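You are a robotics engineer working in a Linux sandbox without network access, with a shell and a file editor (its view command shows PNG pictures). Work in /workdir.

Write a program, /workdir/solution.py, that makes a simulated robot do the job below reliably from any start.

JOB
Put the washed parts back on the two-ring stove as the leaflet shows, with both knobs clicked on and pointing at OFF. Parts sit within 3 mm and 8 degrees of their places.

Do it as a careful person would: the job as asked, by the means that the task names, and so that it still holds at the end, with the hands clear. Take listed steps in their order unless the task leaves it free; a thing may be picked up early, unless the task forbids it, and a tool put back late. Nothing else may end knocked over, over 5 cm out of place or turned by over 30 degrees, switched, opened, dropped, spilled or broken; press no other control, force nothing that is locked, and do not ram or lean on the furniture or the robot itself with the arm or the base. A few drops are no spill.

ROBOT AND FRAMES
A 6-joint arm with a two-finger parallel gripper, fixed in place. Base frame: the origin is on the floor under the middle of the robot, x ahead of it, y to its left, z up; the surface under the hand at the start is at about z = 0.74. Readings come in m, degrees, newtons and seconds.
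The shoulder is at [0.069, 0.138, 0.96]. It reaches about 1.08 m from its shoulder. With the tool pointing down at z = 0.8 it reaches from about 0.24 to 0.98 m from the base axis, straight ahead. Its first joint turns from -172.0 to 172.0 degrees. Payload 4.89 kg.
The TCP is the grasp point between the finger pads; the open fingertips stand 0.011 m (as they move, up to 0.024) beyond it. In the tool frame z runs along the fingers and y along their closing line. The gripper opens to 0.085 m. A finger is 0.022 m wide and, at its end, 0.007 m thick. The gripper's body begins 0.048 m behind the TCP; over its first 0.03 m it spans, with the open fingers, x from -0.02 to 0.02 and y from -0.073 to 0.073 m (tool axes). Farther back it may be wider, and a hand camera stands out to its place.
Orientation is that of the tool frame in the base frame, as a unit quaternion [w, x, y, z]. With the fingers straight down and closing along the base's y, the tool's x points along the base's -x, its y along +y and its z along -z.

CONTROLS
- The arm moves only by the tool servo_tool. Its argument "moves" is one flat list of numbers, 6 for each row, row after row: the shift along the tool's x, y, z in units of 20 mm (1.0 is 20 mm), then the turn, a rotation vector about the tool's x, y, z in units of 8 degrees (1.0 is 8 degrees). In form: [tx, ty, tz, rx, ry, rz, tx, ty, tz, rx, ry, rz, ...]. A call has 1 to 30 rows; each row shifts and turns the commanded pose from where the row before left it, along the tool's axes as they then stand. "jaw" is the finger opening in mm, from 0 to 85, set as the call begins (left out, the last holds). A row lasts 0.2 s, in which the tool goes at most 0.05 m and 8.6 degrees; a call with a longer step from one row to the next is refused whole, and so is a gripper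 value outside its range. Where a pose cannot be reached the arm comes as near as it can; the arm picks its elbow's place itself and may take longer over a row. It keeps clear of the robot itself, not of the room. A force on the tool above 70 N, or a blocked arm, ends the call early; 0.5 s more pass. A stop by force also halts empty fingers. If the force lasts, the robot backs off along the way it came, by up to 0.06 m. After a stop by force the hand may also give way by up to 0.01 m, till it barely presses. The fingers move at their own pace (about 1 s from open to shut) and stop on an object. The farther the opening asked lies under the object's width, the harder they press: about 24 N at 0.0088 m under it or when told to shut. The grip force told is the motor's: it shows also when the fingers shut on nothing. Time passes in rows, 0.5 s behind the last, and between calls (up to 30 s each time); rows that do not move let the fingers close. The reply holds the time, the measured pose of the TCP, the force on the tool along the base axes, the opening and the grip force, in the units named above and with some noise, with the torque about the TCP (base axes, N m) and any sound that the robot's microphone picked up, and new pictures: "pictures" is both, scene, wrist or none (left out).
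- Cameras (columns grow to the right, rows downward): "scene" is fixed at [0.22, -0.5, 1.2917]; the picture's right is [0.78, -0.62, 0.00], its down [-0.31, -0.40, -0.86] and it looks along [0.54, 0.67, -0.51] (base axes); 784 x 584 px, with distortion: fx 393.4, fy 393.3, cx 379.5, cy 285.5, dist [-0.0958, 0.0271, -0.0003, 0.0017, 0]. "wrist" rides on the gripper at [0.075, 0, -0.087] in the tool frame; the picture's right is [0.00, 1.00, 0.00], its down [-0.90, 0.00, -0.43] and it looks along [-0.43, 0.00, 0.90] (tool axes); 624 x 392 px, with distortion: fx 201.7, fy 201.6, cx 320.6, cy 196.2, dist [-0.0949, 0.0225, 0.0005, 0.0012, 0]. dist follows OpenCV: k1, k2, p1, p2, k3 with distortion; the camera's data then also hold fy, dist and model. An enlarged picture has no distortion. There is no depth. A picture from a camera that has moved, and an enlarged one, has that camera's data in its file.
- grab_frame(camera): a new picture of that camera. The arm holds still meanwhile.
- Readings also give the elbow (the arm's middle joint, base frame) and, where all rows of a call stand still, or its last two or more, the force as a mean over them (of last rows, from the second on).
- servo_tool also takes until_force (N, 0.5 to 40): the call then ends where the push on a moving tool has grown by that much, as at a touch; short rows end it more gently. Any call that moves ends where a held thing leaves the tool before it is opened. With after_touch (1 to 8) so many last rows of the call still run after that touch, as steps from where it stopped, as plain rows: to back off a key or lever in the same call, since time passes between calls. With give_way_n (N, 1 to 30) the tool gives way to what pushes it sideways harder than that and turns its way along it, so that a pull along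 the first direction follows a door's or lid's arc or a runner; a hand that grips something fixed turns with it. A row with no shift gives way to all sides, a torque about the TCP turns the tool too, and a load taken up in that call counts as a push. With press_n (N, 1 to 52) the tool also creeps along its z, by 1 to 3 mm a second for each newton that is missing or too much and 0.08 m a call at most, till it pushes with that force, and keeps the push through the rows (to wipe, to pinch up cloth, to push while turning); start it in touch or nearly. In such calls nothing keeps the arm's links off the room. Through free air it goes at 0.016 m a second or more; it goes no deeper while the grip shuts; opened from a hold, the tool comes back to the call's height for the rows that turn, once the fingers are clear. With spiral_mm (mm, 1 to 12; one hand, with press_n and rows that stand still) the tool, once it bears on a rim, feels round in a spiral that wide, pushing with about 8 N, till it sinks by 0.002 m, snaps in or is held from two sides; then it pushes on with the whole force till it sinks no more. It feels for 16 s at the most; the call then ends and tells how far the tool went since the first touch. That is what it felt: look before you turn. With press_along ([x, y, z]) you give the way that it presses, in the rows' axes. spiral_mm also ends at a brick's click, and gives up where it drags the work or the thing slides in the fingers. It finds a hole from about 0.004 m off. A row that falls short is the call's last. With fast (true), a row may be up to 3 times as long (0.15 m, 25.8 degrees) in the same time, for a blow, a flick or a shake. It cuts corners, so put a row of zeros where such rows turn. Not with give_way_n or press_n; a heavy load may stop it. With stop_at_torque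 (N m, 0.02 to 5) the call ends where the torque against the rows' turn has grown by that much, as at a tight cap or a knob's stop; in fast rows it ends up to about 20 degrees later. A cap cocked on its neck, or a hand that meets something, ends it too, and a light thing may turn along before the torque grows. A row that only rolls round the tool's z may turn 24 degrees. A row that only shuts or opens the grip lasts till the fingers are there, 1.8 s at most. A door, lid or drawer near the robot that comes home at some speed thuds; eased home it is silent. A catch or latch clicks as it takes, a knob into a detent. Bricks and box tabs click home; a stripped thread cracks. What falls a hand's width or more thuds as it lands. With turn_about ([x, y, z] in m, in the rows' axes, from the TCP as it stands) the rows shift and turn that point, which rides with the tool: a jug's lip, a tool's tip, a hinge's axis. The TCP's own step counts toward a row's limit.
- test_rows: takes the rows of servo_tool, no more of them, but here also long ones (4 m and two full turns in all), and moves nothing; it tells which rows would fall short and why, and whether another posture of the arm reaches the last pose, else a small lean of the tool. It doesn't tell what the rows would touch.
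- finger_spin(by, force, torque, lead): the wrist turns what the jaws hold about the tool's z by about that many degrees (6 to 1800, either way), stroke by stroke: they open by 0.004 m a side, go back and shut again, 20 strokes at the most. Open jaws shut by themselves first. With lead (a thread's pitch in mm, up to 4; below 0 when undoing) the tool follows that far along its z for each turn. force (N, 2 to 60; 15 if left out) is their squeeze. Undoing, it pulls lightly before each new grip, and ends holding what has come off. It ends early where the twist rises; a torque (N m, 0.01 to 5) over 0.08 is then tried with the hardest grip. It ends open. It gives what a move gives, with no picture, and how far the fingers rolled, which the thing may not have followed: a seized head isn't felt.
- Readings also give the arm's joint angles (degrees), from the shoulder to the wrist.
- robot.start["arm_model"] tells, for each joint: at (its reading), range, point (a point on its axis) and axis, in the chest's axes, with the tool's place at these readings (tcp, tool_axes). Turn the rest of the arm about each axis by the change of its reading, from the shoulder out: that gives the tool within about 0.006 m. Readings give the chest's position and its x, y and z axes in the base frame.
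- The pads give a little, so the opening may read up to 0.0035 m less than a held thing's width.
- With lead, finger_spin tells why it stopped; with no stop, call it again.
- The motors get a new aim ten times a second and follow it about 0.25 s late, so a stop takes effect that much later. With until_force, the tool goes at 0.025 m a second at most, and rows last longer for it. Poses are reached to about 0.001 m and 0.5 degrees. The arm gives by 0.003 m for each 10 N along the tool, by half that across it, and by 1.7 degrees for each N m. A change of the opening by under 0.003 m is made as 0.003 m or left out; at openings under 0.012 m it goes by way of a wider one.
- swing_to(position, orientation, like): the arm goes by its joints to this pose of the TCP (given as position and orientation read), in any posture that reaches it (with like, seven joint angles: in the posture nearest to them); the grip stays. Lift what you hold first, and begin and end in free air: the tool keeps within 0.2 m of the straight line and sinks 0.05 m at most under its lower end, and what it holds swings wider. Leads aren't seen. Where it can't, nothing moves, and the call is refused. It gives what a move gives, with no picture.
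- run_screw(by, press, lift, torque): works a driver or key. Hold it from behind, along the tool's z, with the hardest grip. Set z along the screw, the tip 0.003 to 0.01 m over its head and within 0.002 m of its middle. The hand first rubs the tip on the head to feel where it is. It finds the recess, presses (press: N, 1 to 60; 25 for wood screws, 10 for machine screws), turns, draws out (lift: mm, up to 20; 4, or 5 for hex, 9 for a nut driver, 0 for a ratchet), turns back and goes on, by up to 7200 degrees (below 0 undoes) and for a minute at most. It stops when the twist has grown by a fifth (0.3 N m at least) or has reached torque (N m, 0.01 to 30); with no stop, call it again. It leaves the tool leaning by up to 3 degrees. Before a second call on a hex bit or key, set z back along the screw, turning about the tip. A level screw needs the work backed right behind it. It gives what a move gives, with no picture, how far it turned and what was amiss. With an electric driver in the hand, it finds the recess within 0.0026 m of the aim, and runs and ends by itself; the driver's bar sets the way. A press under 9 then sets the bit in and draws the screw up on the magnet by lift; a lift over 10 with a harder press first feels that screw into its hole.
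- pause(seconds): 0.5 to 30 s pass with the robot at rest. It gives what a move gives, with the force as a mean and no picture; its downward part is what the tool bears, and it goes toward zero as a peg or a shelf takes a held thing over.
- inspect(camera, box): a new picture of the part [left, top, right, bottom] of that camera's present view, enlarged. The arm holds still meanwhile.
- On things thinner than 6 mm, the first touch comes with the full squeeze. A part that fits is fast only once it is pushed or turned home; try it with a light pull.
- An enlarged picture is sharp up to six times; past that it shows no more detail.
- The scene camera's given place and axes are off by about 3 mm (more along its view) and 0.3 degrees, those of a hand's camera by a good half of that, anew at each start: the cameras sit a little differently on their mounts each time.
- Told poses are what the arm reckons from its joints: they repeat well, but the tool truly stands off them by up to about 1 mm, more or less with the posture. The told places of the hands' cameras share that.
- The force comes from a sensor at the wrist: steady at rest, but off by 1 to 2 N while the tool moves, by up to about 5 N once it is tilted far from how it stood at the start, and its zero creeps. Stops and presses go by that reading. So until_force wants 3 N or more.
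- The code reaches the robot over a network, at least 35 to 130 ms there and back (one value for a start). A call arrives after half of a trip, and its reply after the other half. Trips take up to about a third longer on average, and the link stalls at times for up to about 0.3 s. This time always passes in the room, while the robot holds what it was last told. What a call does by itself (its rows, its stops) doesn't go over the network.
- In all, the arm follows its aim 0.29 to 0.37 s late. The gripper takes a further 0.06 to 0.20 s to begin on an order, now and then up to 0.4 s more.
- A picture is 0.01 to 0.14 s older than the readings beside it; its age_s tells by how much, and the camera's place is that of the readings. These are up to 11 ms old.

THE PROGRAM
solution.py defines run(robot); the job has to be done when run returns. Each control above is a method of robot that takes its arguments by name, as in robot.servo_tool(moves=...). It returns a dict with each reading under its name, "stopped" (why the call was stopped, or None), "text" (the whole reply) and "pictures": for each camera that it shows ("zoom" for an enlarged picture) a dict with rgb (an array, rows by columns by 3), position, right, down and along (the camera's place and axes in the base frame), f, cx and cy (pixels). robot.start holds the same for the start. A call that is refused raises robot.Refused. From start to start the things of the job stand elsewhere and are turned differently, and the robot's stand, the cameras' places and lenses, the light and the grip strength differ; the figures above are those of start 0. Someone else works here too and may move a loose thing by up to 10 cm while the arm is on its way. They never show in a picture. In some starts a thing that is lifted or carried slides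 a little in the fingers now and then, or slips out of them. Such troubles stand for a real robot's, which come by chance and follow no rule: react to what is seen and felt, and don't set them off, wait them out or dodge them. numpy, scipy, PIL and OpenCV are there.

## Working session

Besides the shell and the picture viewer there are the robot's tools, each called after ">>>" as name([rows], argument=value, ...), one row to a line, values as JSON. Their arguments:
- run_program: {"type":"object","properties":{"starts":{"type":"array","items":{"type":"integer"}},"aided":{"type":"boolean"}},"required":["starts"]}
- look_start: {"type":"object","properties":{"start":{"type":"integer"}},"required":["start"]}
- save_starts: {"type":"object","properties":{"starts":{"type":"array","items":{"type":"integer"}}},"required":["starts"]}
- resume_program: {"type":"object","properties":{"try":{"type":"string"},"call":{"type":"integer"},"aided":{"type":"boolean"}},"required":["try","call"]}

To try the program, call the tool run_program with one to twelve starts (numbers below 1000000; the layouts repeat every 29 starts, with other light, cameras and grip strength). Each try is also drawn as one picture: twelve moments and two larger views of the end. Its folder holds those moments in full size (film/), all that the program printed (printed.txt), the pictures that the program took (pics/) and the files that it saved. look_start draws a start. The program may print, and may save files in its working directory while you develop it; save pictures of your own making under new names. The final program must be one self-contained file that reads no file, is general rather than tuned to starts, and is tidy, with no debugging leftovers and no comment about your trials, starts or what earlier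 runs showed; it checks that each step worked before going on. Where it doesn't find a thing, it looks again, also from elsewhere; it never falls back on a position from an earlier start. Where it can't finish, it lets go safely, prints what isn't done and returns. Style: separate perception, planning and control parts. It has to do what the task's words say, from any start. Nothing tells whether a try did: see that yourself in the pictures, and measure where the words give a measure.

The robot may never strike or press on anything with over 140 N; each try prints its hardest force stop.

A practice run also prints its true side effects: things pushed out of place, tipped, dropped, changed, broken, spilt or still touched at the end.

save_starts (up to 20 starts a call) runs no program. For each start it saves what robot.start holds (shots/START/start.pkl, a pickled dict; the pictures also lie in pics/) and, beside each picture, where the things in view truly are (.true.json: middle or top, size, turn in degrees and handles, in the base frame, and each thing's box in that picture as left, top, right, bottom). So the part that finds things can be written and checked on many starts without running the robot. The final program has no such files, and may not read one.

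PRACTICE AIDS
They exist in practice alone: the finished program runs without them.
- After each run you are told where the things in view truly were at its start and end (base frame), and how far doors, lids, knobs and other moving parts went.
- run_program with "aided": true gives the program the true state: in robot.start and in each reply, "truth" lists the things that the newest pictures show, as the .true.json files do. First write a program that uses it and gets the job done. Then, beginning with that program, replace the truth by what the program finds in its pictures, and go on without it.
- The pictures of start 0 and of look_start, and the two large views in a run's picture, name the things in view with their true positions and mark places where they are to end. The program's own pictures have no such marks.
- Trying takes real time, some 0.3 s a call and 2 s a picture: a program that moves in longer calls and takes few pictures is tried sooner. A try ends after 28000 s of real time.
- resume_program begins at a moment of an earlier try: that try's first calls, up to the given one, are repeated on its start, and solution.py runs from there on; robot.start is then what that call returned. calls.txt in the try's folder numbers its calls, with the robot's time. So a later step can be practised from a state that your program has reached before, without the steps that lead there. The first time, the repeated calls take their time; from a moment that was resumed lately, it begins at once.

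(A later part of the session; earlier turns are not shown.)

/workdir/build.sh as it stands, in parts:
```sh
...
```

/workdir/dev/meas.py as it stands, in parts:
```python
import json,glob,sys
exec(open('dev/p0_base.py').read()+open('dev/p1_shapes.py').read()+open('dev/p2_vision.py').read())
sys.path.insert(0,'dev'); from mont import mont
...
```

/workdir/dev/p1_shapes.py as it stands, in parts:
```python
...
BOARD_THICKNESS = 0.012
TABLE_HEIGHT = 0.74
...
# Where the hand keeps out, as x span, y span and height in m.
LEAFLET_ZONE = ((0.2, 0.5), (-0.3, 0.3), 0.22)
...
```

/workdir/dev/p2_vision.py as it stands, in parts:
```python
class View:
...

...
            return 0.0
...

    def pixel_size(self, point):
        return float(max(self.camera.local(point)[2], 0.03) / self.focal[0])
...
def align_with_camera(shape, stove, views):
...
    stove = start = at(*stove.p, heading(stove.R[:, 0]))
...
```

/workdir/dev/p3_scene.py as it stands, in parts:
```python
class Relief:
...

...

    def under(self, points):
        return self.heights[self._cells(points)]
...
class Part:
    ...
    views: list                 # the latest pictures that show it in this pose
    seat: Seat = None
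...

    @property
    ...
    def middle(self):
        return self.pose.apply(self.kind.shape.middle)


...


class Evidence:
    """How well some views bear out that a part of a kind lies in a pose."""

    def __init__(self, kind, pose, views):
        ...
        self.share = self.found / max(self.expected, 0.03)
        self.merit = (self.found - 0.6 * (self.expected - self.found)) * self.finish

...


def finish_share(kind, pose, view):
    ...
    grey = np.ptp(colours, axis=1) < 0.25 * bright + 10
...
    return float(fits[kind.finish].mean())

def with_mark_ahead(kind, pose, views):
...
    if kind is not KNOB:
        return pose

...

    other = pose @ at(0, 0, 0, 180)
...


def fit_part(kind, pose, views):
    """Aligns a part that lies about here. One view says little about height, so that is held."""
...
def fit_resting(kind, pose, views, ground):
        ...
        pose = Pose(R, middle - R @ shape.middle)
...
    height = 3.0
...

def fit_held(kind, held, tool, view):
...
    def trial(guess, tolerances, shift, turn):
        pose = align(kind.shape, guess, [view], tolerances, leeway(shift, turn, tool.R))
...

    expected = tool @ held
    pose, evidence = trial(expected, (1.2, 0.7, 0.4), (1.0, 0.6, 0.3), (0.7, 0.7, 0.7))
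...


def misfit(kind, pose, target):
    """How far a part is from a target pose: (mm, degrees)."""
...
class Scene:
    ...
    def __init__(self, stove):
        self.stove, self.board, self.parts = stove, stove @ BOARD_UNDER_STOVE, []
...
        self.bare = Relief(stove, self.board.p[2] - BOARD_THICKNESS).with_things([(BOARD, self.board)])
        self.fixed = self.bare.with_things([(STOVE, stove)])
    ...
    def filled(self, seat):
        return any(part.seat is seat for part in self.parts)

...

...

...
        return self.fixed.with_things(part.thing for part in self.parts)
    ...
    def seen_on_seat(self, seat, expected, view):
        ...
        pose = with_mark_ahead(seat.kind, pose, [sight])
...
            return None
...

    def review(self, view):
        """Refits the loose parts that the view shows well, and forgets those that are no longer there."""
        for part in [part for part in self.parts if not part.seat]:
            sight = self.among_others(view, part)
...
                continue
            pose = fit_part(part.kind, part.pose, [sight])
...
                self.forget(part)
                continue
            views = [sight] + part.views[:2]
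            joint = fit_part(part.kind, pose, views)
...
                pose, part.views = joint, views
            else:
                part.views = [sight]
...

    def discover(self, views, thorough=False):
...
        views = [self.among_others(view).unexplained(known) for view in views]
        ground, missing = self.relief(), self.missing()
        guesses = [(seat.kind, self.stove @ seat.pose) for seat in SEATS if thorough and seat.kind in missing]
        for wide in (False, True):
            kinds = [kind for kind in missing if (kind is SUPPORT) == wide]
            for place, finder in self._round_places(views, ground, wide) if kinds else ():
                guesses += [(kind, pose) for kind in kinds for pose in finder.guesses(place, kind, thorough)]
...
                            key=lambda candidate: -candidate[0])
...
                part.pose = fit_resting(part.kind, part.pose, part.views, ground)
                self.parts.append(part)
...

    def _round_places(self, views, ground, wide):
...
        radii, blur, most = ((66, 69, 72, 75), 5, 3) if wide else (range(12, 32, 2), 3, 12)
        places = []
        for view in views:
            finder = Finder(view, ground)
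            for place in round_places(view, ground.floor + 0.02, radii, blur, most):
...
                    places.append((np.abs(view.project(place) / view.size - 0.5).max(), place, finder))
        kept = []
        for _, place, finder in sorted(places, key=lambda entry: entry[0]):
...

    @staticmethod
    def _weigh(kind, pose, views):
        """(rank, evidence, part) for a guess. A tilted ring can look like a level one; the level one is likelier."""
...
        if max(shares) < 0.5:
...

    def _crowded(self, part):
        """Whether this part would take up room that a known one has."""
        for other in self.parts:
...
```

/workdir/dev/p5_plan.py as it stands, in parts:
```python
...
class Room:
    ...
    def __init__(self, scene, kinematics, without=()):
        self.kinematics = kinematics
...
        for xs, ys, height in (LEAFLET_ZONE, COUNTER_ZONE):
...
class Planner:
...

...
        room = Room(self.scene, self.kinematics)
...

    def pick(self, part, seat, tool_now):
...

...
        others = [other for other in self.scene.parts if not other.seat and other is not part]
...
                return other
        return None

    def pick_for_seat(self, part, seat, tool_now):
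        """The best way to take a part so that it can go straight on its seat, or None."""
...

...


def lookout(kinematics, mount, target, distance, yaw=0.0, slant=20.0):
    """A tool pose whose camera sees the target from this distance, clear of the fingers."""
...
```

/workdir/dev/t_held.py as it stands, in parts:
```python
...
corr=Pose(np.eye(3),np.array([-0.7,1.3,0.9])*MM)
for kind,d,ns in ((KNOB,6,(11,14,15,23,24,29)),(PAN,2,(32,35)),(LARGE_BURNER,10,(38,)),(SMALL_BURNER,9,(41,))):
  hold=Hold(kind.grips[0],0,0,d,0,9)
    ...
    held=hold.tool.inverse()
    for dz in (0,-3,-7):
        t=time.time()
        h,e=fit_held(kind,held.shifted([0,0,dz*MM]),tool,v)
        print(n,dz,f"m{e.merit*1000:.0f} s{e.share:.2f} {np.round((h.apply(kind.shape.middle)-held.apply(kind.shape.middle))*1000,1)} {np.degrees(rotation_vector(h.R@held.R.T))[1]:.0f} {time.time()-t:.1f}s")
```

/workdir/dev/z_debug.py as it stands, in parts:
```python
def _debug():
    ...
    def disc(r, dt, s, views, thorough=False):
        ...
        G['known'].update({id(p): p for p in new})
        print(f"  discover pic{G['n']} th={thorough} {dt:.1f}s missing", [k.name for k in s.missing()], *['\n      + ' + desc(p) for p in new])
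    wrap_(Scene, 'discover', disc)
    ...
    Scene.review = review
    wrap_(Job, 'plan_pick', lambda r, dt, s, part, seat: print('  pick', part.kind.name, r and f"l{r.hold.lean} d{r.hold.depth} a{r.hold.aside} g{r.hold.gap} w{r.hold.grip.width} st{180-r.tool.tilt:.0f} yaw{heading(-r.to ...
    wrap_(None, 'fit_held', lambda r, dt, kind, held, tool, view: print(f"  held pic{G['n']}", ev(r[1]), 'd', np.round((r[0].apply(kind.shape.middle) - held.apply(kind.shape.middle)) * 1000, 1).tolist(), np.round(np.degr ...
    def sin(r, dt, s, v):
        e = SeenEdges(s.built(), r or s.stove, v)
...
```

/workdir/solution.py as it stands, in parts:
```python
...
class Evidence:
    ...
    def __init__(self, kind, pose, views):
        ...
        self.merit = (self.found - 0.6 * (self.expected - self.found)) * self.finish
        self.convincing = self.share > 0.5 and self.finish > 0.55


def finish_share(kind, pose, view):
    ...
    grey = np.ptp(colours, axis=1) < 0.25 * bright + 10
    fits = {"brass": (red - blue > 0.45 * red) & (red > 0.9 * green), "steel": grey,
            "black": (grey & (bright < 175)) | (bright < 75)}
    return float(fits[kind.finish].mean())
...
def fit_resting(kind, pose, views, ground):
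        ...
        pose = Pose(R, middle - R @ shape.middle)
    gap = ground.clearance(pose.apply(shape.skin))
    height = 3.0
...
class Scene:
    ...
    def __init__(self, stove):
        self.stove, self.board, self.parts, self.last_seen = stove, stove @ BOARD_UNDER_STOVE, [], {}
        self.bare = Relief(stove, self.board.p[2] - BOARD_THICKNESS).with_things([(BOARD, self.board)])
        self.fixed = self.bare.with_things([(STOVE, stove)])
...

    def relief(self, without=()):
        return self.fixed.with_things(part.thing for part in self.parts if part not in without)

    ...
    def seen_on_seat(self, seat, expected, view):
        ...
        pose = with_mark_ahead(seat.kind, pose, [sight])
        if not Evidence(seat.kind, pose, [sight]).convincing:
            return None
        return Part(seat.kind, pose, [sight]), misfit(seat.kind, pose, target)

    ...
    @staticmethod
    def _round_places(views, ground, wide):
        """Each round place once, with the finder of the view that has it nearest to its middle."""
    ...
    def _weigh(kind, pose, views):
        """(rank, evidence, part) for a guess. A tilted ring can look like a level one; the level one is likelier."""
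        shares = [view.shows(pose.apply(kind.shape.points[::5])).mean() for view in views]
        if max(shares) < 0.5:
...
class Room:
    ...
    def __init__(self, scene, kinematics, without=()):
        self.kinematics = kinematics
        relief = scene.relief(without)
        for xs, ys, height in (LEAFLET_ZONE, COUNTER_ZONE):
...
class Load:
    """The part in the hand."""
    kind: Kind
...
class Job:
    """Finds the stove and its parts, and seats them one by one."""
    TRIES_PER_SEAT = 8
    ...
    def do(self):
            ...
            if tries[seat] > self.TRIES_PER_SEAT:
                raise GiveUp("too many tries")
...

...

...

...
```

```bash
cd /workdir && python3 - <<'EOF'
exec(open('dev/sub.py').read())
V='dev/p2_vision.py'; S='dev/p3_scene.py'; J='dev/p7_job.py'; PL='dev/p5_plan.py'
sub(V,'''    """Fits the stove's pose, at its known height, and the error of the camera's mount, from views that differ widely."""''',
'''    """Fits the stove's pose, at its known height, and the error of the camera's mount to views from all sides."""''')
sub(V,'''    def pixel_size(self, point):''','''    def coverage(self, shape, pose):
        """The share of a thing that the view shows. Nothing counts that is seen from far off or from low down."""
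        sight = self.camera.p - pose.p
        if angle_between(sight, UP) > 58 or np.linalg.norm(sight) > 0.65:
            return 0.0
        return float(self.shows(pose.apply(shape.points[::3])).mean())

    def pixel_size(self, point):''')

sub(S,'''    def under(self, points):''','''    def shrunk(self):
        """The relief with everything 2 mm narrower, so that a snug fit doesn't count as resting on the rim."""
        return self._with_heights(cv2.erode(self.heights, np.ones((5, 5), np.uint8)))

    def under(self, points):''')
sub(S,'''    seat: Seat = None
''','''    seat: Seat = None
    doubtful: bool = False
''')
sub(S,'''class Evidence:
''','''# The shares of a part's edges and of its finish that pictures have to confirm.
CLEAR, FAIR, FAINT = (0.6, 0.5), (0.48, 0.4), (0.35, 0.2)


class Evidence:
''')
sub(S,'''        self.convincing = self.share > 0.5 and self.finish > 0.55
''','''
    def reaches(self, level):
        return self.share > level[0] and self.finish > level[1]
''')
sub(S,'''    fits = {"brass": (red - blue > 0.45 * red) & (red > 0.9 * green), "steel": grey,
            "black": (grey & (bright < 175)) | (bright < 75)}''','''    yellow = (red - blue > np.interp(bright, (150, 240), (0.4, 0.08)) * red) & (red > 0.9 * green)
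    fits = {"brass": yellow, "steel": grey, "black": (grey & (bright < 175)) | (bright < 75)}''')
between(S,'def with_mark_ahead(','def fit_part(','''def with_mark_ahead(kind, pose, views):
    """A knob's pose, turned round if its white stripe shows at the other end."""
    if kind is not KNOB:
        return pose

    def stripe(view, pose):
        lines = [pose.apply(np.array([(x, y, 23) for x in range(6, 14)]) * MM) for y in (0, -3.3, 3.3)]
        middle, left, right = (np.sqrt(view.colours(line).mean(axis=1) + 10) for line in lines)
        return np.mean((middle - np.maximum(left, right)).clip(0) * view.shows(lines[0]))

    other = pose @ at(0, 0, 0, 180)
    return other if sum(stripe(view, other) - stripe(view, pose) for view in views) > 0.5 else pose


''')
sub(S,'gap = ground.clearance(pose.apply(shape.skin))','gap = ground.shrunk().clearance(pose.apply(shape.skin))')
between(S,'def fit_held(','def misfit(','''def fit_held(kind, held, tool, view):
    """The part's pose in the tool frame, or None. It may have slid or pivoted since it lay at `held`."""
    def trial(guess, tolerances, shift, turn):
        pose = align(kind.shape, guess, [view], tolerances, leeway(shift, turn, tool.R))
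        return pose, Evidence(kind, pose, [view])

    expected = tool @ held
    pose, evidence = trial(expected, (1.2, 0.7, 0.4), (1.0, 0.6, 0.3), (0.7, 0.7, 0.7))
    stayed = evidence.reaches(FAINT) and np.less(misfit(kind, pose, expected), (1.6, 3)).all()
    best, bar = (pose if stayed or evidence.reaches(FAIR) else None), (1.2 if stayed else 0.9) * evidence.merit
    moves = [(0, sag, pivot) for sag in range(0, 13, 3) for pivot in range(-16, 17, 8)]
    for aside, sag, pivot in moves + [(aside, 0, 0) for aside in range(-15, 16, 3) if aside]:
        guess = (tool @ Pose(rot_y(pivot), np.array([aside * MM, 0, 0])) @ held).raised(-sag * MM)
        pose, evidence = trial(guess, (1.5, 1.0, 0.6), (1.0, 0.6, 1.5), (1.0, 2.0, 1.0))
        merit = evidence.merit * (1 - abs(pivot) / 160 - 0.04 * (aside != 0))
        if merit > bar and evidence.reaches(FAIR):
            best, bar = pose, merit
    return best and tool.inverse() @ with_mark_ahead(kind, best, [view])


''')
sub(S,'''self.stove, self.board, self.parts, self.last_seen = stove, stove @ BOARD_UNDER_STOVE, [], {}
''','''self.stove, self.board, self.parts = stove, stove @ BOARD_UNDER_STOVE, []
        self.last_seen, self.suspects = {}, {}
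''')
sub(S,'''    def relief(self, without=()):''','''    def without(self, parts):
        scene = copy.copy(self)
        scene.parts = [part for part in self.parts if part not in parts]
        return scene

    def relief(self):''')
sub(S,'for part in self.parts if part not in without)','for part in self.parts)')
sub(S,'''        if not Evidence(seat.kind, pose, [sight]).convincing:
            return None
        return Part(seat.kind, pose, [sight]), misfit(seat.kind, pose, target)''','''        off = misfit(seat.kind, pose, target)
        if not Evidence(seat.kind, pose, [sight]).reaches((FAINT[0], FAIR[1]) if off[0] < 2 else FAIR):
            return None
        return Part(seat.kind, pose, [sight]), off''')
between(S,'    def review(self, view):','    @staticmethod\n    def _round_places','''    def review(self, view):
        """Refits the loose parts that the view shows well, and forgets those that are no longer there."""
        for part in [part for part in self.parts if not part.seat]:
            sight = self.among_others(view, part)
            if sight.coverage(*part.thing) < 0.7:
                continue
            pose = fit_part(part.kind, part.pose, [sight])
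            evidence = Evidence(part.kind, pose, [sight])
            stayed = not part.doubtful and misfit(part.kind, pose, part.pose)[0] < 2.5
            if not evidence.reaches(FAINT if stayed else FAIR):
                self.forget(part)
                continue
            views = [sight] + part.views[:2]
            joint = fit_part(part.kind, pose, views)
            if Evidence(part.kind, joint, [sight]).share > 0.85 * evidence.share and \\
                    Evidence(part.kind, joint, views).reaches(FAIR):
                pose, part.views = joint, views
            else:
                part.views = [sight]
            part.pose, part.doubtful = fit_resting(part.kind, pose, part.views, self.without([part]).relief()), False

    def discover(self, views, thorough=False):
        """Adds the missing parts that these views show clearly, and notes a suspect for those that they hint at."""
        known = [(STOVE, self.stove), (BOARD, self.board)] + [part.thing for part in self.parts]
        views = [self.among_others(view).unexplained(known) for view in views]
        ground, missing = self.relief(), self.missing()
        guesses = [(seat.kind, self.stove @ seat.pose) for seat in SEATS if thorough and seat.kind in missing]
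        for wide in (False, True):
            kinds = [kind for kind in missing if (kind is SUPPORT) == wide]
            for place, finder in self._round_places(views, ground, wide) if kinds else ():
                guesses += [(kind, pose) for kind in kinds for pose in finder.guesses(place, kind, thorough)]
        candidates = sorted(filter(None, (self._weigh(kind, pose, views) for kind, pose in guesses)),
                            key=lambda candidate: -candidate[0])
        for _, evidence, part in candidates:
            if evidence.reaches(CLEAR) and part.kind in self.missing() and not self._crowded(part):
                part.pose = fit_resting(part.kind, part.pose, part.views, ground)
                self.parts.append(part)
        for _, evidence, part in reversed(candidates):
            if evidence.reaches(FAIR) and part.kind in self.missing() and not self._crowded(part):
                self.suspects[part.kind] = replace(part, doubtful=True)

''')
between(S,'    @staticmethod\n    def _round_places','        kept = []','''    def _round_places(self, views, ground, wide):
        """Each round place short of the leaflet once, with the finder of the view that has it nearest its middle."""
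        radii, blur, most = ((66, 69, 72, 75), 5, 3) if wide else (range(12, 32, 2), 3, 12)
        places = []
        for view in views:
            finder = Finder(view, ground)
            for place in round_places(view, ground.floor + 0.02, radii, blur, most):
                if ground.frame.local(place)[0] < FARTHEST_PART:
                    places.append((np.abs(view.project(place) / view.size - 0.5).max(), place, finder))
''')
sub(S,'shares = [view.shows(pose.apply(kind.shape.points[::5])).mean() for view in views]','shares = [view.coverage(kind.shape, pose) for view in views]')
sub('dev/p1_shapes.py','''TABLE_HEIGHT = 0.74
''','''TABLE_HEIGHT = 0.74
FARTHEST_PART = 0.24            # beyond this x there is only the leaflet, with its drawings of the parts
''')

sub(PL,'relief = scene.relief(without)','relief = scene.without(without).relief()')
between(PL,'    def backed_off(','    def pick_for_seat(','''    def lifted_clear(self, tool, opening):
        """The pose, raised till the hand is well clear of everything."""
        room = Room(self.scene, self.kinematics)
        while room.headroom(tool, opening) < 0.01:
            tool = tool.raised(0.005)
        return self.kinematics.within_reach(tool)

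    def pick(self, part, seat, tool_now):
        """A way to take the part: for its seat if that can be, else for putting it down more handily."""
        return (seat and self.pick_for_seat(part, seat, tool_now)) or self.pick_for_turning(part, tool_now)

    def hindrance(self, part, seat, tool_now):
        """The loose part that keeps the hand from this one, or None."""
        others = [other for other in self.scene.parts if not other.seat and other is not part]
        others.sort(key=lambda other: np.linalg.norm(other.middle - part.middle) - other.kind.shape.radius)
        for count, other in enumerate(others[:3], 1):
            if Planner(self.scene.without(others[:count]), self.kinematics).pick(part, seat, tool_now):
                return other
        return None

''')
sub(PL,'''def lookout(kinematics''','''def backed_off(tool):
    """The pose from which the camera sees what lies between the fingers at the given one."""
    return tool.shifted(-0.07 * tool.axis)


def lookout(kinematics''')
EOF
sed -n 1,60p dev/p7_job.py | head -5; grep -n "convincing" dev/p*.py dev/z_debug.py
```

```text
class GiveUp(Exception):
    """The job can't be finished."""

dev/p7_job.py:233:        if evidence.convincing:
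```

```bash
cd /workdir && cat > dev/p7_job.py <<'EOF'


class GiveUp(Exception):
    """The job can't be finished."""


@dataclass
class Load:
    """The part in the hand."""
    kind: Kind
    hold: Hold
    held: Pose                  # its pose in the tool frame
    stove_sought: bool = False


class Job:
    """Finds the stove and its parts, and seats them one by one."""
    TRIES_PER_SEAT = 10
    WELL_SEATED = (2.8, 5.0)    # mm, degrees
    STOVE_LOOKOUTS = ((0.72, 0.15), (0.7, -0.2), (0.6, 0.4), (0.45, 0.1), (0.9, 0.0))
    SURVEY_TILES = ((0.03, 0.37), (-0.15, 0.37), (-0.16, 0.0), (-0.15, -0.37), (0.03, -0.37))

    def __init__(self, robot):
        self.arm, self.kinematics = Arm(robot), Kinematics(robot.start)
        self.eye, self.home = Eye(robot, self.arm), self.arm.pose
        self.scene = self.planner = self.load = None
        self.clicked_on = set()

    def do(self):
        self.find_stove()
        self.survey()
        tries, trouble = collections.Counter(), None
        while True:
            seat = next((seat for seat in SEATS if not self.scene.filled(seat)), None)
            tries[seat] += 1
            if tries[seat] > self.TRIES_PER_SEAT:
                raise GiveUp("too many tries")
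            try:
                if trouble is not None:
                    self.look_around(trouble)
                    trouble = None
                if self.load:
                    self.put_aside()
                if seat:
                    self.fill(seat)
                elif self.check_stove():
                    return
            except Setback as setback:
                print(f"{seat.name if seat else 'last look'}: {setback}")
                trouble = self.take_stock()

    def withdraw(self):
        """Puts down what the hand has, and takes the hand clear."""
        for _ in range(3):
            try:
                if self.load:
                    self.put_aside()
                return self.travel(self.home)
            except (Setback, GiveUp):
                self.take_stock()

    def undone(self):
        return [seat.name for seat in SEATS if not (self.scene and self.scene.filled(seat))]

    # Looking

    def find_stove(self):
        """Finds the stove, at first or after it has been moved, and the error of the camera's mount with it."""
        shape = self.scene.built() if self.scene else STOVE
        for x, y in ([self.scene.stove.p[:2]] if self.scene else []) + list(self.STOVE_LOOKOUTS):
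            self.go_to_lookout(np.array([x, y, TABLE_HEIGHT + 0.06]), 0.45)
            stove = find_stove(shape, self.past_load(self.eye.whole_view()))
            if stove:
                break
        else:
            raise GiveUp("the stove wasn't found")
        views = [self.look_at(stove.p, 0.33, 0.27, heading(stove.R[:, 0]) + yaw, slant)
                 for yaw, slant in ((-70, 35), (70, 35), (0, 42))]
        top = self.scene.stove.p[2] if self.scene else self.feel_top(stove)
        stove, self.eye.correction = align_with_camera(shape, stove.raised(top - stove.p[2]), views)
        if self.scene:
            self.scene.move_stove(stove)
        else:
            self.scene = Scene(stove)
            self.planner = Planner(self.scene, self.kinematics)

    def feel_top(self, stove):
        """The height of the stove's top, from a light touch between the spindles; pictures tell it poorly."""
        tips = fingers_shape(self.arm.opening).skin
        touch = Pose(rot_z(heading(stove.R[:, 0])) @ TOOL_DOWN, stove.apply([-0.065, 0, tips[:, 2].max()]))
        self.travel(touch.raised(0.1))
        self.arm.follow([straight(self.arm.aim, touch.raised(0.03))])
        felt = not self.arm.feel_towards(touch.raised(-0.015), 3.5, 0.003)
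        top = self.arm.pose.apply(tips)[:, 2].min()
        self.arm.follow([straight(self.arm.aim, touch.raised(0.12))])
        return top if felt and abs(top - stove.p[2]) < 0.016 else stove.p[2]

    def survey(self):
        self.scene.discover([self.look_at(self.scene.stove.apply([x, y, -0.045]), 0.42, 0.3)
                             for x, y in self.SURVEY_TILES])
        for kind in self.scene.missing():
            self.search(kind)

    def go_to_lookout(self, point, distance, yaw=0.0, slant=20.0):
        pose = lookout(self.kinematics, self.eye.mount, point, distance, yaw, slant)
        self.travel(self.planner.lifted_clear(pose, self.arm.opening) if self.planner else pose)

    def look_at(self, point, distance, field, yaw=0.0, slant=20.0):
        self.go_to_lookout(point, distance, yaw, slant)
        return self.past_load(self.eye.view_of(point, field))

    def close_look(self, tool, point, field):
        """A near view of a point: from behind a pose of the tool there, or from above if that is too low down."""
        pose = backed_off(tool)
        if angle_between((pose @ self.eye.mount).p - point, UP) > 50:
            return self.look_at(point, 0.24, field)
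        self.travel(self.planner.lifted_clear(pose, self.arm.opening))
        return self.eye.view_of(point, field)

    def past_load(self, view):
        return view.behind([(self.load.kind.shape, self.arm.pose @ self.load.held)]) if self.load else view

    def take_in(self, view):
        """Brings the scene up to date with a view."""
        self.scene.review(view)
        for thorough in (False, True):
            if self.scene.missing() and not self.load:
                self.scene.discover([view], thorough)

    def look_around(self, point, yaw=0.0):
        self.take_in(self.look_at(np.r_[point[:2], self.scene.board.p[2] + 0.02], 0.36, 0.3, yaw, 12))

    def search(self, kind):
        """Looks where a part was last seen and then over the whole table, from changing sides."""
        last = self.scene.last_seen.get(kind, self.scene.stove.p)
        table = [self.scene.stove.apply([x, y, 0]) for x in (-0.16, 0.0, 0.14) for y in (-0.45, -0.22, 0, 0.22, 0.45)]
        table.sort(key=lambda point: np.linalg.norm(point - last))
        for point, yaw in zip([last] + table[:4] + [last] + table[4:] + table[:4], itertools.cycle((0, 50, -50))):
            if kind in self.scene.missing() and kind in self.scene.suspects:
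                self.look_into(self.scene.suspects.pop(kind))
            if kind not in self.scene.missing():
                return
            self.look_around(point, yaw)

    def look_into(self, part):
        """Keeps a doubtful part in the scene if a near view from another side bears it out."""
        sides = (-45, 45)
        if part.views:
            before = part.middle - part.views[0].camera.p
            sides = sorted(sides, key=lambda yaw: -abs(wrap(yaw - heading(before))))
        self.scene.parts.append(part)
        self.take_in(self.look_at(part.middle, 0.27, 0.14 + 1.5 * part.kind.shape.radius, sides[0], 20))
        if part.doubtful and part in self.scene.parts:
            self.scene.forget(part)

    def check_stove(self):
        """Whether all parts that lie open to view still sit right. One that doesn't counts as loose again."""
        for side in ("left", "right"):
            stack = [part for part in self.scene.seated() if part.seat.side == side]
            view = self.look_at(self.scene.stove.apply([-0.01, stack[0].seat.pose.p[1], 0.03]), 0.27, 0.24, slant=25)
            for part in stack:
                if part.kind in (KNOB, SUPPORT, LARGE_COVER, TRIVET):
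                    self.scene.forget(part)
                    self.judge(part.seat, part.pose, view)
        return not self.undone()

    def judge(self, seat, expected, view):
        """Counts the seat as filled if the view shows its part sitting right."""
        seen = self.scene.seen_on_seat(seat, expected, view)
        self.scene.last_seen[seat.kind] = expected.p
        if seen and np.all(np.less(seen[1], self.WELL_SEATED)):
            self.scene.parts.append(Part(seat.kind, expected, [], seat))
        elif seen:
            self.scene.parts.append(seen[0])
        return self.scene.filled(seat)

    # Moving parts

    def fill(self, seat):
        part, target = self.part_for(seat), self.scene.stove @ seat.pose
        if misfit(part.kind, part.pose, target)[0] < 6 and (part.kind is not KNOB or seat in self.clicked_on):
            view = self.look_at(part.middle, 0.24, 0.1 + part.kind.shape.radius, 60, 30)
            self.scene.forget(part)
            if self.judge(seat, target, view):
                return
            part = self.part_for(seat)
        self.take(part, seat)
        if not self.put_on(seat):
            self.put_aside()

    def part_for(self, seat):
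        """The nearest loose part of the seat's kind."""
        if seat.kind in self.scene.missing():
            self.search(seat.kind)
        if not self.scene.loose(seat.kind):
            raise GiveUp(f"the {seat.name} wasn't found")
        target = self.scene.stove @ seat.pose
        return min(self.scene.loose(seat.kind), key=lambda part: np.linalg.norm(part.middle - target.p))

    def take(self, part, seat=None):
        """Picks up a part, once a close look has shown that it lies where it was thought to."""
        pick = self.planner.pick(part, seat, self.arm.pose)
        for _ in range(3):
            if not pick:
                self.make_room(part, seat)
            before, views = part.pose, part.views
            if abs(self.arm.opening - pick.hold.opening) > 2:
                self.arm.set_opening(pick.hold.opening)
            self.take_in(self.close_look(pick.tool, part.middle, 0.11 + 1.5 * part.kind.shape.radius))
            if part in self.scene.parts and part.views is views:
                self.take_in(self.look_at(part.middle, 0.24, 0.11 + 1.5 * part.kind.shape.radius, 0, 10))
            if part not in self.scene.parts:
                raise Setback("the part is no longer where it was")
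            pick = self.planner.pick(part, seat, self.arm.pose)
            if pick and len(part.views) > 1 and misfit(part.kind, part.pose, before)[0] < 6:
                return self.grasp(part, pick)
        raise Setback("the part's place is unsure")

    def make_room(self, part, seat):
        """Where the hand can't get at a part, it moves what hinders it away, or else takes a fresh look."""
        other = seat and len(part.views) > 1 and self.planner.hindrance(part, seat, self.arm.pose)
        if other:
            self.take(other)
            self.put_aside()
        else:
            self.scene.forget(part)
            self.look_into(replace(part, doubtful=True))
        raise Setback("the hand had no way to the part")

    def grasp(self, part, pick):
        if abs(self.arm.opening - pick.hold.opening) > 2:
            self.arm.set_opening(pick.hold.opening)
        above = pick.tool.shifted(0.035 * pick.way_out)
        self.travel(above)
        if not self.arm.feel_towards(pick.tool, 5, 0.005) and np.linalg.norm(self.arm.pose.p - pick.tool.p) > 2.5 * MM:
            self.arm.follow([straight(self.arm.aim, above)])
            raise Setback("the fingers met something on the way down")
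        self.arm.set_opening(0)
        held = pick.hold.tool.inverse().shifted(self.arm.pose.local(pick.tool.p) * [1, 0, 1])
        if not self.arm.holds(pick.hold.grip) or not self.arm.feel_towards(pick.tool.raised(0.015), 20, 0.005):
            part.doubtful = True
            self.arm.set_opening(pick.hold.opening)
            self.arm.follow([straight(self.arm.aim, above)])
            raise Setback("the part didn't come up in the fingers")
        self.scene.forget(part)
        self.load = Load(part.kind, pick.hold, held)

    def put_on(self, seat):
        """Seats the part in the hand. False if it doesn't go there the way it is held."""
        load, shape, lowerings = self.load, self.load.kind.shape, 0
        for _ in range(6):
            placing = self.planner.placing(load.hold, load.held, seat, self.arm.pose)
            if not placing or lowerings == 2:
                break
            target, load.hold = placing
            self.travel((target @ load.held.inverse()).raised(load.kind.fit_depth + 0.018))
            goal = self.aim_at(target)
            lowerings += goal is not None
            if goal and self.lower_into(goal, seat):
                self.let_go()
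                view = self.close_look(goal, target.apply(shape.middle), 0.08 + 1.6 * shape.radius)
                if not self.judge(seat, target, view):
                    raise Setback("the part doesn't sit right")
                print(f"{seat.name}: seated")
                return True
        return False

    def see_load(self):
        """Measures how the part lies in the hand; gives the view."""
        load, shape = self.load, self.load.kind.shape
        view = self.eye.view_of((self.arm.pose @ load.held).p - 0.01 * UP, 0.08 + 1.8 * shape.radius)
        if not self.arm.holds(load.hold.grip):
            raise Setback("the part has left the fingers")
        load.held = fit_held(load.kind, load.held, self.arm.pose, view) or load.held
        return view

    def aim_at(self, target):
        """The tool's pose that puts the held part on the target, as seen from here; None if that is far off."""
        view, tool = self.see_load(), self.arm.pose
        stove = self.scene.stove_in(self.past_load(view))
        if not stove and not self.load.stove_sought:
            self.load.stove_sought = True
            self.find_stove()
            return None
        goal = (stove or self.scene.stove) @ self.scene.stove.inverse() @ target @ self.load.held.inverse()
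        return goal if tool.turn_to(goal) < 5 and np.linalg.norm((goal.p - tool.p)[:2]) < 0.008 else None

    def lower_into(self, goal, seat):
        """Lowers the part till it is home, and tells whether it is."""
        kind, hover = seat.kind, self.arm.pose
        self.arm.follow([straight(hover, goal.raised(kind.fit_depth + 0.005))])
        if self.arm.feel_towards(goal.raised(-0.006), 4, 0.002):
            self.arm.follow([straight(self.arm.aim, hover)])
            return False
        if not self.arm.holds(self.load.hold.grip):
            raise Setback("the part has left the fingers")
        lowest, play = self.arm.pose, (3.0 if kind is KNOB else 1.8) * MM
        self.arm.clicked = False
        for spiral in (None, 3):
            if lowest.p[2] - goal.p[2] > play:
                lowest = self.arm.press_down(9, spiral)
        if lowest.p[2] - goal.p[2] <= play and (kind is not KNOB or self.click_on(seat)):
            return True
        self.arm.follow([straight(self.arm.aim, self.arm.aim.raised(hover.p[2] - self.arm.aim.p[2]))])
        return False

    def click_on(self, seat):
        """Pushes the knob home. Where no click is heard, a light pull shows whether it is fast."""
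        for force in (22, 32):
            if not self.arm.clicked:
                self.arm.press_down(force)
        if self.arm.clicked or not self.arm.feel_towards(self.arm.aim.raised(0.004), 3.5, 0.0007):
            self.clicked_on.add(seat)
        return seat in self.clicked_on

    def put_aside(self):
        """Puts the part in the hand on a free spot, as upright as can be."""
        load = self.load
        for look in (True, False):
            pose = self.planner.setting_down(load.kind, load.hold, load.held)
            if not pose:
                raise GiveUp(f"there is no room to put the {load.kind.name} down")
            goal = pose @ load.held.inverse()
            self.travel(goal.raised(0.02))
            if look:
                self.see_load()
        self.arm.feel_towards(goal.raised(-0.012), 3.5, 0.002)
        if self.arm.pose.p[2] - goal.p[2] > 0.008:
            self.arm.follow([straight(self.arm.aim, goal.raised(0.03))])
            raise Setback("something lies where the part was to be put down")
        self.let_go()
        self.look_into(Part(load.kind, pose, [], doubtful=True))

    def let_go(self):
        load, tool = self.load, self.arm.aim
        self.arm.set_opening(load.hold.opening)
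        self.load = None
        left = Part(load.kind, tool @ load.held, [])
        self.scene.parts.append(left)
        try:
            self.travel(self.planner.lifted_clear(backed_off(tool), load.hold.opening))
        finally:
            self.scene.forget(left)

    def take_stock(self):
        """After a setback: notes a part that has left the fingers, and gives the place to look at."""
        where = self.arm.pose.p
        self.arm.rest()
        if self.load and not self.arm.holds(self.load.hold.grip):
            self.scene.last_seen[self.load.kind], self.load = where, None
        return where

    def travel(self, goal):
        if self.planner:
            load = self.load and (self.load.kind.shape, self.load.held)
            self.arm.follow(self.planner.route(self.arm.aim, goal, self.arm.opening, load))
        else:
            self.arm.follow([self.kinematics.path(self.arm.aim, goal)])


def run(robot):
    job = Job(robot)
    try:
        job.do()
    except (GiveUp, Setback, robot.Refused) as reason:
        print(f"Stopping: {reason}.")
    job.withdraw()
    print(f"Not done: {', '.join(job.undone())}." if job.undone() else "All parts are back on the stove.")
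EOF
python3 - <<'EOF'
exec(open('dev/sub.py').read())
D='dev/z_debug.py'
sub(D,"wrap_(Job, 'plan_pick', lambda r, dt, s, part, seat:","wrap_(Planner, 'pick', lambda r, dt, s, part, seat, now:")
between(D,"    wrap_(None, 'fit_held'","    def sin(",'''    def held_(r, dt, kind, held, tool, view):
        if r is None: return print(f"  held pic{G['n']} NONE", truth_of(kind, (tool @ held).apply(kind.shape.middle)))
        print(f"  held pic{G['n']}", ev(Evidence(kind, tool @ r, [view])), 'd', np.round((r.apply(kind.shape.middle) - held.apply(kind.shape.middle)) * 1000, 1).tolist(), np.round(np.degrees(rotation_vector(r.R @ held.R.T)), 1).tolist(), f"t{(tool @ r).tilt:.0f}", truth_of(kind, (tool @ r).apply(kind.shape.middle)))
    wrap_(None, 'fit_held', held_)
''')
sub(D,'''[k.name for k in s.missing()], *[''','''[k.name for k in s.missing()], 'suspects', [desc(p) for k, p in s.suspects.items() if k in s.missing()], *[''')
EOF
cat > dev/t_survey.py <<'EOF'
exec(open('dev/off.py').read())
_w=Scene._weigh; C=[]
def w(*a):
    r=_w(*a)
    if r: C.append(r[1:])
    return r
Scene._weigh=staticmethod(w)
for d in sys.argv[1:]:
    s=int(d.split('start')[1]); P=run_pics(d); TT=[T for T in true_things(s%29) if T['name'] in NAMES]
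    S,c=(Pose(*x) for x in pickle.load(open(f'/tmp/cal{s}.pkl','rb')))
    W=[wrist_view(f,c) for f in P[5:10]]; C.clear()
    t=time.time(); sc=Scene(S); sc.discover(W)
    print('start',s,'time',round(time.time()-t,1),len(C),'missing',[k.name for k in sc.missing()], 'sus',[k.name for k in sc.suspects])
    f=lambda c:f"{c[1].kind.name} m{c[0].merit*1000:.0f} s{c[0].share:.2f} f{c[0].finish:.2f} t{c[1].pose.tilt:.0f}"
    E=[]
    for T in TT:
        K=NAMES[T['name']]; X=np.array(T['centre'])
        near=sorted([c for c in C if np.linalg.norm(c[1].middle-X)<0.025],key=lambda c:-c[0].merit)
        own=([c for c in near if c[1] in sc.parts and c[1].kind is K]+[c for c in near if c[1].kind is K])[:1]; oth=[c for c in near if c[1].kind is not K][:1]
        if own: E.append(own[0][1].middle-X)
        if not own or own[0][1] not in sc.parts or own[0][0].share<0.68 or own[0][0].finish<0.7 or np.abs(own[0][1].middle-X).max()>0.002 or abs(own[0][1].pose.tilt-T['tilt'])>3 or (oth and oth[0][0].merit>0.65*own[0][0].merit) or (K is KNOB and abs(wrap(heading(own[0][1].pose.R[:,0])-T['yaw']-90))>4): print(f"  t{T['tilt']:<3}",*[f(c)+f" d{np.round((c[1].middle-X)*1000).astype(int)} n{len(c[1].views)}"+('' if c[1] in sc.parts else ' NOT TAKEN') for c in own] or ['NONE '+K.name],'|',*map(f,oth))
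    far=[c for c in C if all(np.linalg.norm(c[1].middle-T['centre'])>0.025 for T in TT) and c[0].finish>0.4]
    print('   med err',np.round(np.median(E,0)*1000,1),'false:',[f(c) for c in sorted(far,key=lambda c:-c[0].share)[:2]])
EOF
(python3 dev/t_survey.py 011_start0 011_start1 011_start5 011_start6 011_start11 011_start17 012_start3 > /tmp/a.txt 2>&1 &  python3 dev/t_survey.py 013_start57 013_start63 013_start69 013_start75 013_start76 013_start85 > /tmp/b.txt 2>&1; wait); cat /tmp/a.txt /tmp/b.txt
```

```text
start 0 time 11.6 333 missing [] sus []
  t0   trivet m239 s0.85 f0.97 t0 d[-2  1  3] n1 | large burner m90 s0.53 f0.96 t164
   med err [-0.9  0.3  0.5] false: ['small burner m10 s0.48 f0.51 t57', 'small burner m14 s0.45 f0.97 t57']
start 1 time 11.3 314 missing [] sus []
   med err [0.3 0.1 0.4] false: ['small burner m10 s0.45 f0.53 t63', 'small flame ring m5 s0.41 f0.85 t35']
start 5 time 13.8 374 missing [] sus []
  t43  large burner m137 s0.62 f1.00 t44 d[-1  0  0] n2 | large cover m58 s0.53 f1.00 t31
   med err [-0.5 -0.7  0.4] false: ['small cover m-5 s0.34 f0.85 t27', 'small cover m-7 s0.33 f0.51 t22']
start 6 time 11.9 345 missing ['small burner'] sus ['small burner']
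  t56  small burner m78 s0.60 f0.97 t57 d[0 1 0] n2 NOT TAKEN |
   med err [-0.1  0.2  0.5] false: ['small burner m26 s0.51 f1.00 t60', 'small cover m27 s0.48 f0.99 t29']
start 11 time 12.1 341 missing [] sus []
   med err [-0.4 -0.3  0.4] false: ['small burner m15 s0.55 f0.46 t58', 'knob m6 s0.41 f0.85 t10']
start 17 time 10.8 334 missing [] sus []
  t0   large flame ring m325 s0.90 f1.00 t0 d[-1  0  4] n1 | small flame ring m71 s0.53 f1.00 t2
   med err [ 0.4 -0.3  0.4] false: ['small cover m-8 s0.32 f0.76 t25', 'small cover m-7 s0.31 f0.41 t20']
start 3 time 9.9 320 missing [] sus []
  t0   large burner m171 s0.61 f0.97 t0 d[0 1 0] n2 | large cover m82 s0.85 f0.47 t12
  t0   knob m106 s0.66 f0.95 t0 d[1 1 0] n1 | small cover m-15 s0.31 f0.74 t3
   med err [0.6 1.  0.4] false: ['small cover m2 s0.40 f0.41 t20', 'small cover m-2 s0.36 f0.42 t20']
start 57 time 10.0 284 missing ['knob'] sus ['knob']
  t0   large flame ring m327 s0.88 f1.00 t0 d[-1  0  3] n1 | small flame ring m80 s0.58 f1.00 t29
  t0   small burner m150 s0.68 f0.96 t0 d[1 0 0] n2 | small cover m31 s0.75 f0.27 t1
  t0   knob m54 s0.66 f0.49 t2 d[1 0 0] n1 NOT TAKEN | small burner m10 s0.41 f0.86 t65
   med err [ 0.6 -0.   0.4] false: ['small burner m5 s0.42 f0.46 t63', 'small cover m2 s0.40 f0.47 t16']
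start 63 time 13.9 328 missing ['large burner'] sus ['large burner']
  t43  large burner m117 s0.59 f1.00 t44 d[0 0 0] n2 NOT TAKEN | large cover m38 s0.48 f1.00 t29
  t0   small cover m92 s0.64 f1.00 t4 d[0 0 2] n2 | large cover m7 s0.39 f0.96 t21
   med err [0.1 0.2 0.3] false: ['small cover m-9 s0.34 f0.99 t23', 'small flame ring m-3 s0.33 f0.59 t34']
start 69 time 14.0 416 missing [] sus []
  t43  large burner m137 s0.65 f1.00 t43 d[-1  0  0] n2 | large cover m49 s0.51 f1.00 t31
  t0   small burner m136 s0.66 f0.97 t0 d[0 0 0] n2 | small cover m56 s0.64 f0.66 t1
   med err [0.  0.2 0.4] false: ['large cover m12 s0.47 f0.40 t28', 'small burner m4 s0.41 f0.45 t55']
start 75 time 10.3 308 missing [] sus []
  t0   trivet m225 s0.90 f1.00 t14 d[1 0 1] n1 | large cover m11 s0.52 f0.22 t16
   med err [-0.2 -0.4  0.4] false: ['small cover m-4 s0.34 f0.50 t23', 'small cover m-6 s0.34 f0.78 t20']
start 76 time 9.9 271 missing [] sus []
  t22  large flame ring m194 s0.66 f1.00 t22 d[-1 -1  2] n1 | large cover m54 s0.83 f0.32 t8
  t0   trivet m261 s0.97 f1.00 t12 d[0 0 2] n1 | large cover m4 s0.58 f0.06 t13
   med err [-0.7 -0.7  0.5] false: ['small burner m3 s0.39 f1.00 t49', 'large cover m-4 s0.36 f0.69 t21']
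start 85 time 9.1 275 missing [] sus []
  t0   small burner m216 s0.79 f0.96 t0 d[1 0 0] n1 | small flame ring m157 s0.72 f0.98 t5
   med err [1.3 0.3 0.4] false: ['small burner m-2 s0.37 f1.00 t55', 'small cover m-5 s0.33 f0.51 t20']
```

```bash
cd /workdir && python3 - <<'EOF'
exec(open('dev/sub.py').read())
S='dev/p3_scene.py'
between(S,'        candidates = sorted(filter(None','    def _round_places','''        candidates = filter(None, (self._weigh(kind, pose, views) for kind, pose in guesses))
        claimed, suspects = [part for part in self.parts if not part.seat], {}
        for _, evidence, part in sorted(candidates, key=lambda candidate: -candidate[0]):
            if evidence.reaches(FAIR) and part.kind in self.missing() and not any(map(part.crowds, claimed)):
                claimed.append(part)
                if evidence.reaches(CLEAR):
                    part.pose = fit_resting(part.kind, part.pose, part.views, ground)
                    self.parts.append(part)
                else:
                    suspects.setdefault(part.kind, replace(part, doubtful=True))
        self.suspects.update(suspects)

    @staticmethod
''')
sub(S,'def _round_places(self, views','def _round_places(views')
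s=open(S).read(); i=s.index('\n    def _crowded'); open(S,'w').write(s[:i])
sub(S,'''        return self.pose.apply(self.kind.shape.middle)
''','''        return self.pose.apply(self.kind.shape.middle)

    def crowds(self, other):
        """Whether the two would take up the same room. A small part can lie in or under a wide one."""
        radii = self.kind.shape.radius, other.kind.shape.radius
        room = 0.7 * sum(radii) if max(radii) < 0.05 or min(radii) > 0.05 else 0.012
        return np.linalg.norm(self.middle - other.middle) < room
''')
EOF
tail -22 dev/p3_scene.py; cat > dev/t_review.py <<'EOF'
exec(open('dev/off.py').read())
# re-check the pictures that gave trouble
def scene(s):
    S,c=(Pose(*x) for x in pickle.load(open(f'/tmp/cal{s}.pkl','rb'))); return Scene(S),c
for s,n,K,p,op in ((63,39,SMALL_COVER,(0.576,0.061,0.752),64),(63,43,SMALL_COVER,(0.576,0.061,0.752),64),(63,52,SMALL_COVER,(0.576,0.061,0.752),64),(76,11,KNOB,(0.655,0.195,0.752,25),78),(76,15,KNOB,(0.655,0.195,0.752,25),62),(76,44,SMALL_RING,(0.703,-0.113,0.752),62)):
    sc,c=scene(s); v=wrist_view(run_pics(f'013_start{s}')[n],c,op)
    part=Part(K,at(*p),[]); sc.parts.append(part); sight=sc.among_others(v,part)
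    pose=fit_part(K,part.pose,[sight]); e=Evidence(K,pose,[sight]); 
    print(s,n,K.name,'cov %.2f s%.2f f%.2f'%(sight.coverage(*part.thing),e.share,e.finish),np.round(misfit(K,pose,part.pose),1))
sc,c=scene(63); v=wrist_view(run_pics('013_start63')[31],c,62); sc.discover([v]); print([(p.kind.name,np.round(p.middle,3),round(p.pose.tilt),round(Evidence(p.kind,p.pose,[v]).finish,2)) for p in sc.parts],[k.name for k in sc.suspects])
for s,n in ((69,31),(69,24),(75,34),(75,29),(75,27),(76,10),(76,41),(76,42)):
    sc,c=scene(s); v=wrist_view(run_pics(f'013_start{s}')[n],c,62); t=time.time(); sc.discover([v]); print(s,n,[(p.kind.name,np.round(p.middle,3).tolist(),round(p.pose.tilt)) for p in sc.parts],[(k.name,np.round(p.middle,3).tolist()) for k,p in sc.suspects.items() if k in sc.missing()])
EOF
python3 dev/t_review.py; sed -i 's/h,e=fit_held(kind,held.shifted(\[0,0,dz\*MM\]),tool,v)/h=fit_held(kind,held.shifted([dx*MM,0,dz*MM]),tool,v); e=Evidence(kind,tool@h,[v])/; s/for dz in (0,-3,-7):/for dx,dz in ((0,0),(0,-4),(8,0),(-8,0)):/; s/print(n,dz,/print(n,dx,dz,/; s/(11,14,15,23,24,29)/(11,23,29)/' dev/t_held.py; python3 dev/t_held.py
```

```text
        places = []
        for view in views:
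            finder = Finder(view, ground)
            for place in round_places(view, ground.floor + 0.02, radii, blur, most):
                if ground.frame.local(place)[0] < FARTHEST_PART:
                    places.append((np.abs(view.project(place) / view.size - 0.5).max(), place, finder))
        kept = []
        for _, place, finder in sorted(places, key=lambda entry: entry[0]):
            if all(np.linalg.norm(place - other) > 0.012 for other, _ in kept):
                kept.append((place, finder))
        return kept

    @staticmethod
    def _weigh(kind, pose, views):
        """(rank, evidence, part) for a guess. A tilted ring can look like a level one; the level one is likelier."""
        shares = [view.coverage(kind.shape, pose) for view in views]
        if max(shares) < 0.5:
            return None
        views = [view for view, share in zip(views, shares) if share >= min(0.9, max(shares))]
        pose = fit_part(kind, pose, views)
        evidence = Evidence(kind, pose, views)
        return evidence.merit * (1.1 if pose.tilt < 6 else 1.0), evidence, Part(kind, pose, views)
63 39 small cover cov 1.00 s0.48 f1.00 [0.7 2.4]
63 43 small cover cov 1.00 s0.49 f1.00 [1.  1.2]
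63 52 small cover cov 1.00 s0.85 f0.08 [0.9 3.5]
76 11 knob cov 0.75 s0.74 f0.98 [0.5 3.9]
76 15 knob cov 1.00 s0.82 f0.95 [2.2 1.7]
76 44 small flame ring cov 1.00 s0.90 f1.00 [1.2 1.3]
[('small flame ring', array([ 0.6  , -0.223,  0.754]), 22, np.float64(0.6))] []
69 31 [] []
69 24 [] [('small burner', [0.501, 0.002, 0.809])]
75 34 [] []
75 29 [('pan support', [0.881, -0.068, 0.781], 0)] []
75 27 [] []
76 10 [('trivet', [0.622, 0.265, 0.759], 0), ('knob', [0.652, 0.339, 0.764], 0), ('large cover', [0.655, 0.445, 0.759], 0)] []
76 41 [('large flame ring', [0.522, 0.227, 0.762], 37)] [('large burner', [0.521, 0.072, 0.758]), ('small cover', [0.582, 0.077, 0.751])]
76 42 [('small cover', [0.65, 0.115, 0.764], 29)] []
11 0 0 m87 s0.73 [-1.3  0.7 -0.1] -0 0.5s
11 0 -4 m107 s0.78 [-2.   0.6  0.9] -4 0.5s
11 8 0 m98 s0.75 [-0.3  0.6 -1.7] -1 0.5s
11 -8 0 m98 s0.75 [-0.6  0.6 -1.2] -1 0.4s
23 0 0 m94 s0.75 [0.7 0.7 0. ] -0 0.5s
23 0 -4 m100 s0.74 [ 1.3  0.6 -1.4] 0 0.5s
23 8 0 m101 s0.75 [ 1.1  0.6 -0.6] 0 0.5s
23 -8 0 m99 s0.75 [ 0.8  0.6 -0.1] 0 0.4s
29 0 0 m103 s0.78 [0.9 0.7 0. ] -0 0.5s
29 0 -4 m106 s0.77 [ 1.5  0.6 -1.3] -0 0.5s
29 8 0 m109 s0.79 [0.4 0.6 0.9] -0 0.5s
29 -8 0 m108 s0.77 [ 0.9  0.6 -0. ] -0 0.5s
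32 0 0 m317 s0.72 [ 0.5  0.6 -0.2] 0 1.0s
32 0 -4 m326 s0.73 [ 0.4  0.5 -0.2] 0 1.0s
32 8 0 m323 s0.73 [ 0.3  0.5 -0.1] 0 1.0s
32 -8 0 m339 s0.75 [0.  0.4 0.4] 0 0.9s
35 0 0 m350 s0.76 [ 0.2  0.6 -0.1] -0 1.0s
35 0 -4 m354 s0.77 [0.1 0.6 0.2] -0 0.9s
35 8 0 m354 s0.77 [0.1 0.6 0.1] -0 1.0s
35 -8 0 m353 s0.77 [0.1 0.6 0. ] -0 0.9s
38 0 0 m274 s0.76 [0.1 0.7 0.2] 1 0.8s
38 0 -4 m276 s0.75 [-0.3  0.7  0.8] 0 0.8s
38 8 0 m280 s0.76 [-0.7  0.7  1.1] -0 0.8s
38 -8 0 m278 s0.76 [-0.3  0.7  0.7] 0 0.8s
41 0 0 m184 s0.74 [-0.2  0.6  0. ] 0 0.7s
41 0 -4 m189 s0.76 [ 0.5  0.6 -0.9] 1 0.6s
41 8 0 m189 s0.75 [-1.2  0.6  1.1] -1 0.6s
41 -8 0 m187 s0.75 [-0.6  0.6  0.4] -0 0.7s
```

```bash
cd /workdir && python3 - <<'EOF'
exec(open('dev/sub.py').read())
S='dev/p3_scene.py'
sub(S,'CLEAR, FAIR, FAINT = (0.6, 0.5), (0.48, 0.4), (0.35, 0.2)','CLEAR, FAIR, FAINT = (0.6, 0.5), (0.48, 0.4), (0.35, 0.0)')
sub(S,'self.finish > level[1]','self.finish >= level[1]')
sub(S,'(self.expected - self.found)) * self.finish','(self.expected - self.found)) * (0.2 + 0.8 * self.finish)')
sub(S,'(pose if stayed or evidence.reaches(FAIR) else None), (1.2 if stayed else 0.9) * evidence.merit','(pose, 1.2 * evidence.merit) if stayed else (None, 0.0)')
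sub(S,'if merit > bar and evidence.reaches(FAIR):','if merit > bar and evidence.share > FAIR[0]:')
sub(S,'if ground.frame.local(place)[0] < FARTHEST_PART:','if PART_SPAN[0] < ground.frame.local(place)[0] < PART_SPAN[1]:')
sub(S,'Each round place short of the leaflet once,','Each round place on the table once,')
sub('dev/p1_shapes.py','FARTHEST_PART = 0.24            # beyond this x there is only the leaflet, with its drawings of the parts','PART_SPAN = (-0.28, 0.24)       # along x, from the edge of the table to the leaflet with its drawings of the parts')
EOF
./build.sh dbg && python3 -c "import solution" && python3 dev/t_held.py | head -12; python3 dev/show.py 3 63:40,52 76:41
```

```text
1921 solution.py
11 0 0 m87 s0.73 [-1.3  0.7 -0.1] -0 0.5s
11 0 -4 m107 s0.78 [-2.   0.6  0.9] -4 0.5s
11 8 0 m98 s0.75 [-0.3  0.6 -1.7] -1 0.5s
11 -8 0 m98 s0.75 [-0.6  0.6 -1.2] -1 0.5s
23 0 0 m94 s0.75 [0.7 0.7 0. ] -0 0.5s
23 0 -4 m100 s0.74 [ 1.3  0.6 -1.4] 0 0.5s
23 8 0 m101 s0.75 [ 1.1  0.6 -0.6] 0 0.5s
23 -8 0 m99 s0.75 [ 0.8  0.6 -0.1] 0 0.5s
29 0 0 m103 s0.78 [0.9 0.7 0. ] -0 0.6s
29 0 -4 m106 s0.77 [ 1.5  0.6 -1.3] -0 0.5s
29 8 0 m109 s0.79 [0.4 0.6 0.9] -0 0.5s
29 -8 0 m108 s0.77 [ 0.9  0.6 -0. ] -0 0.4s
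```

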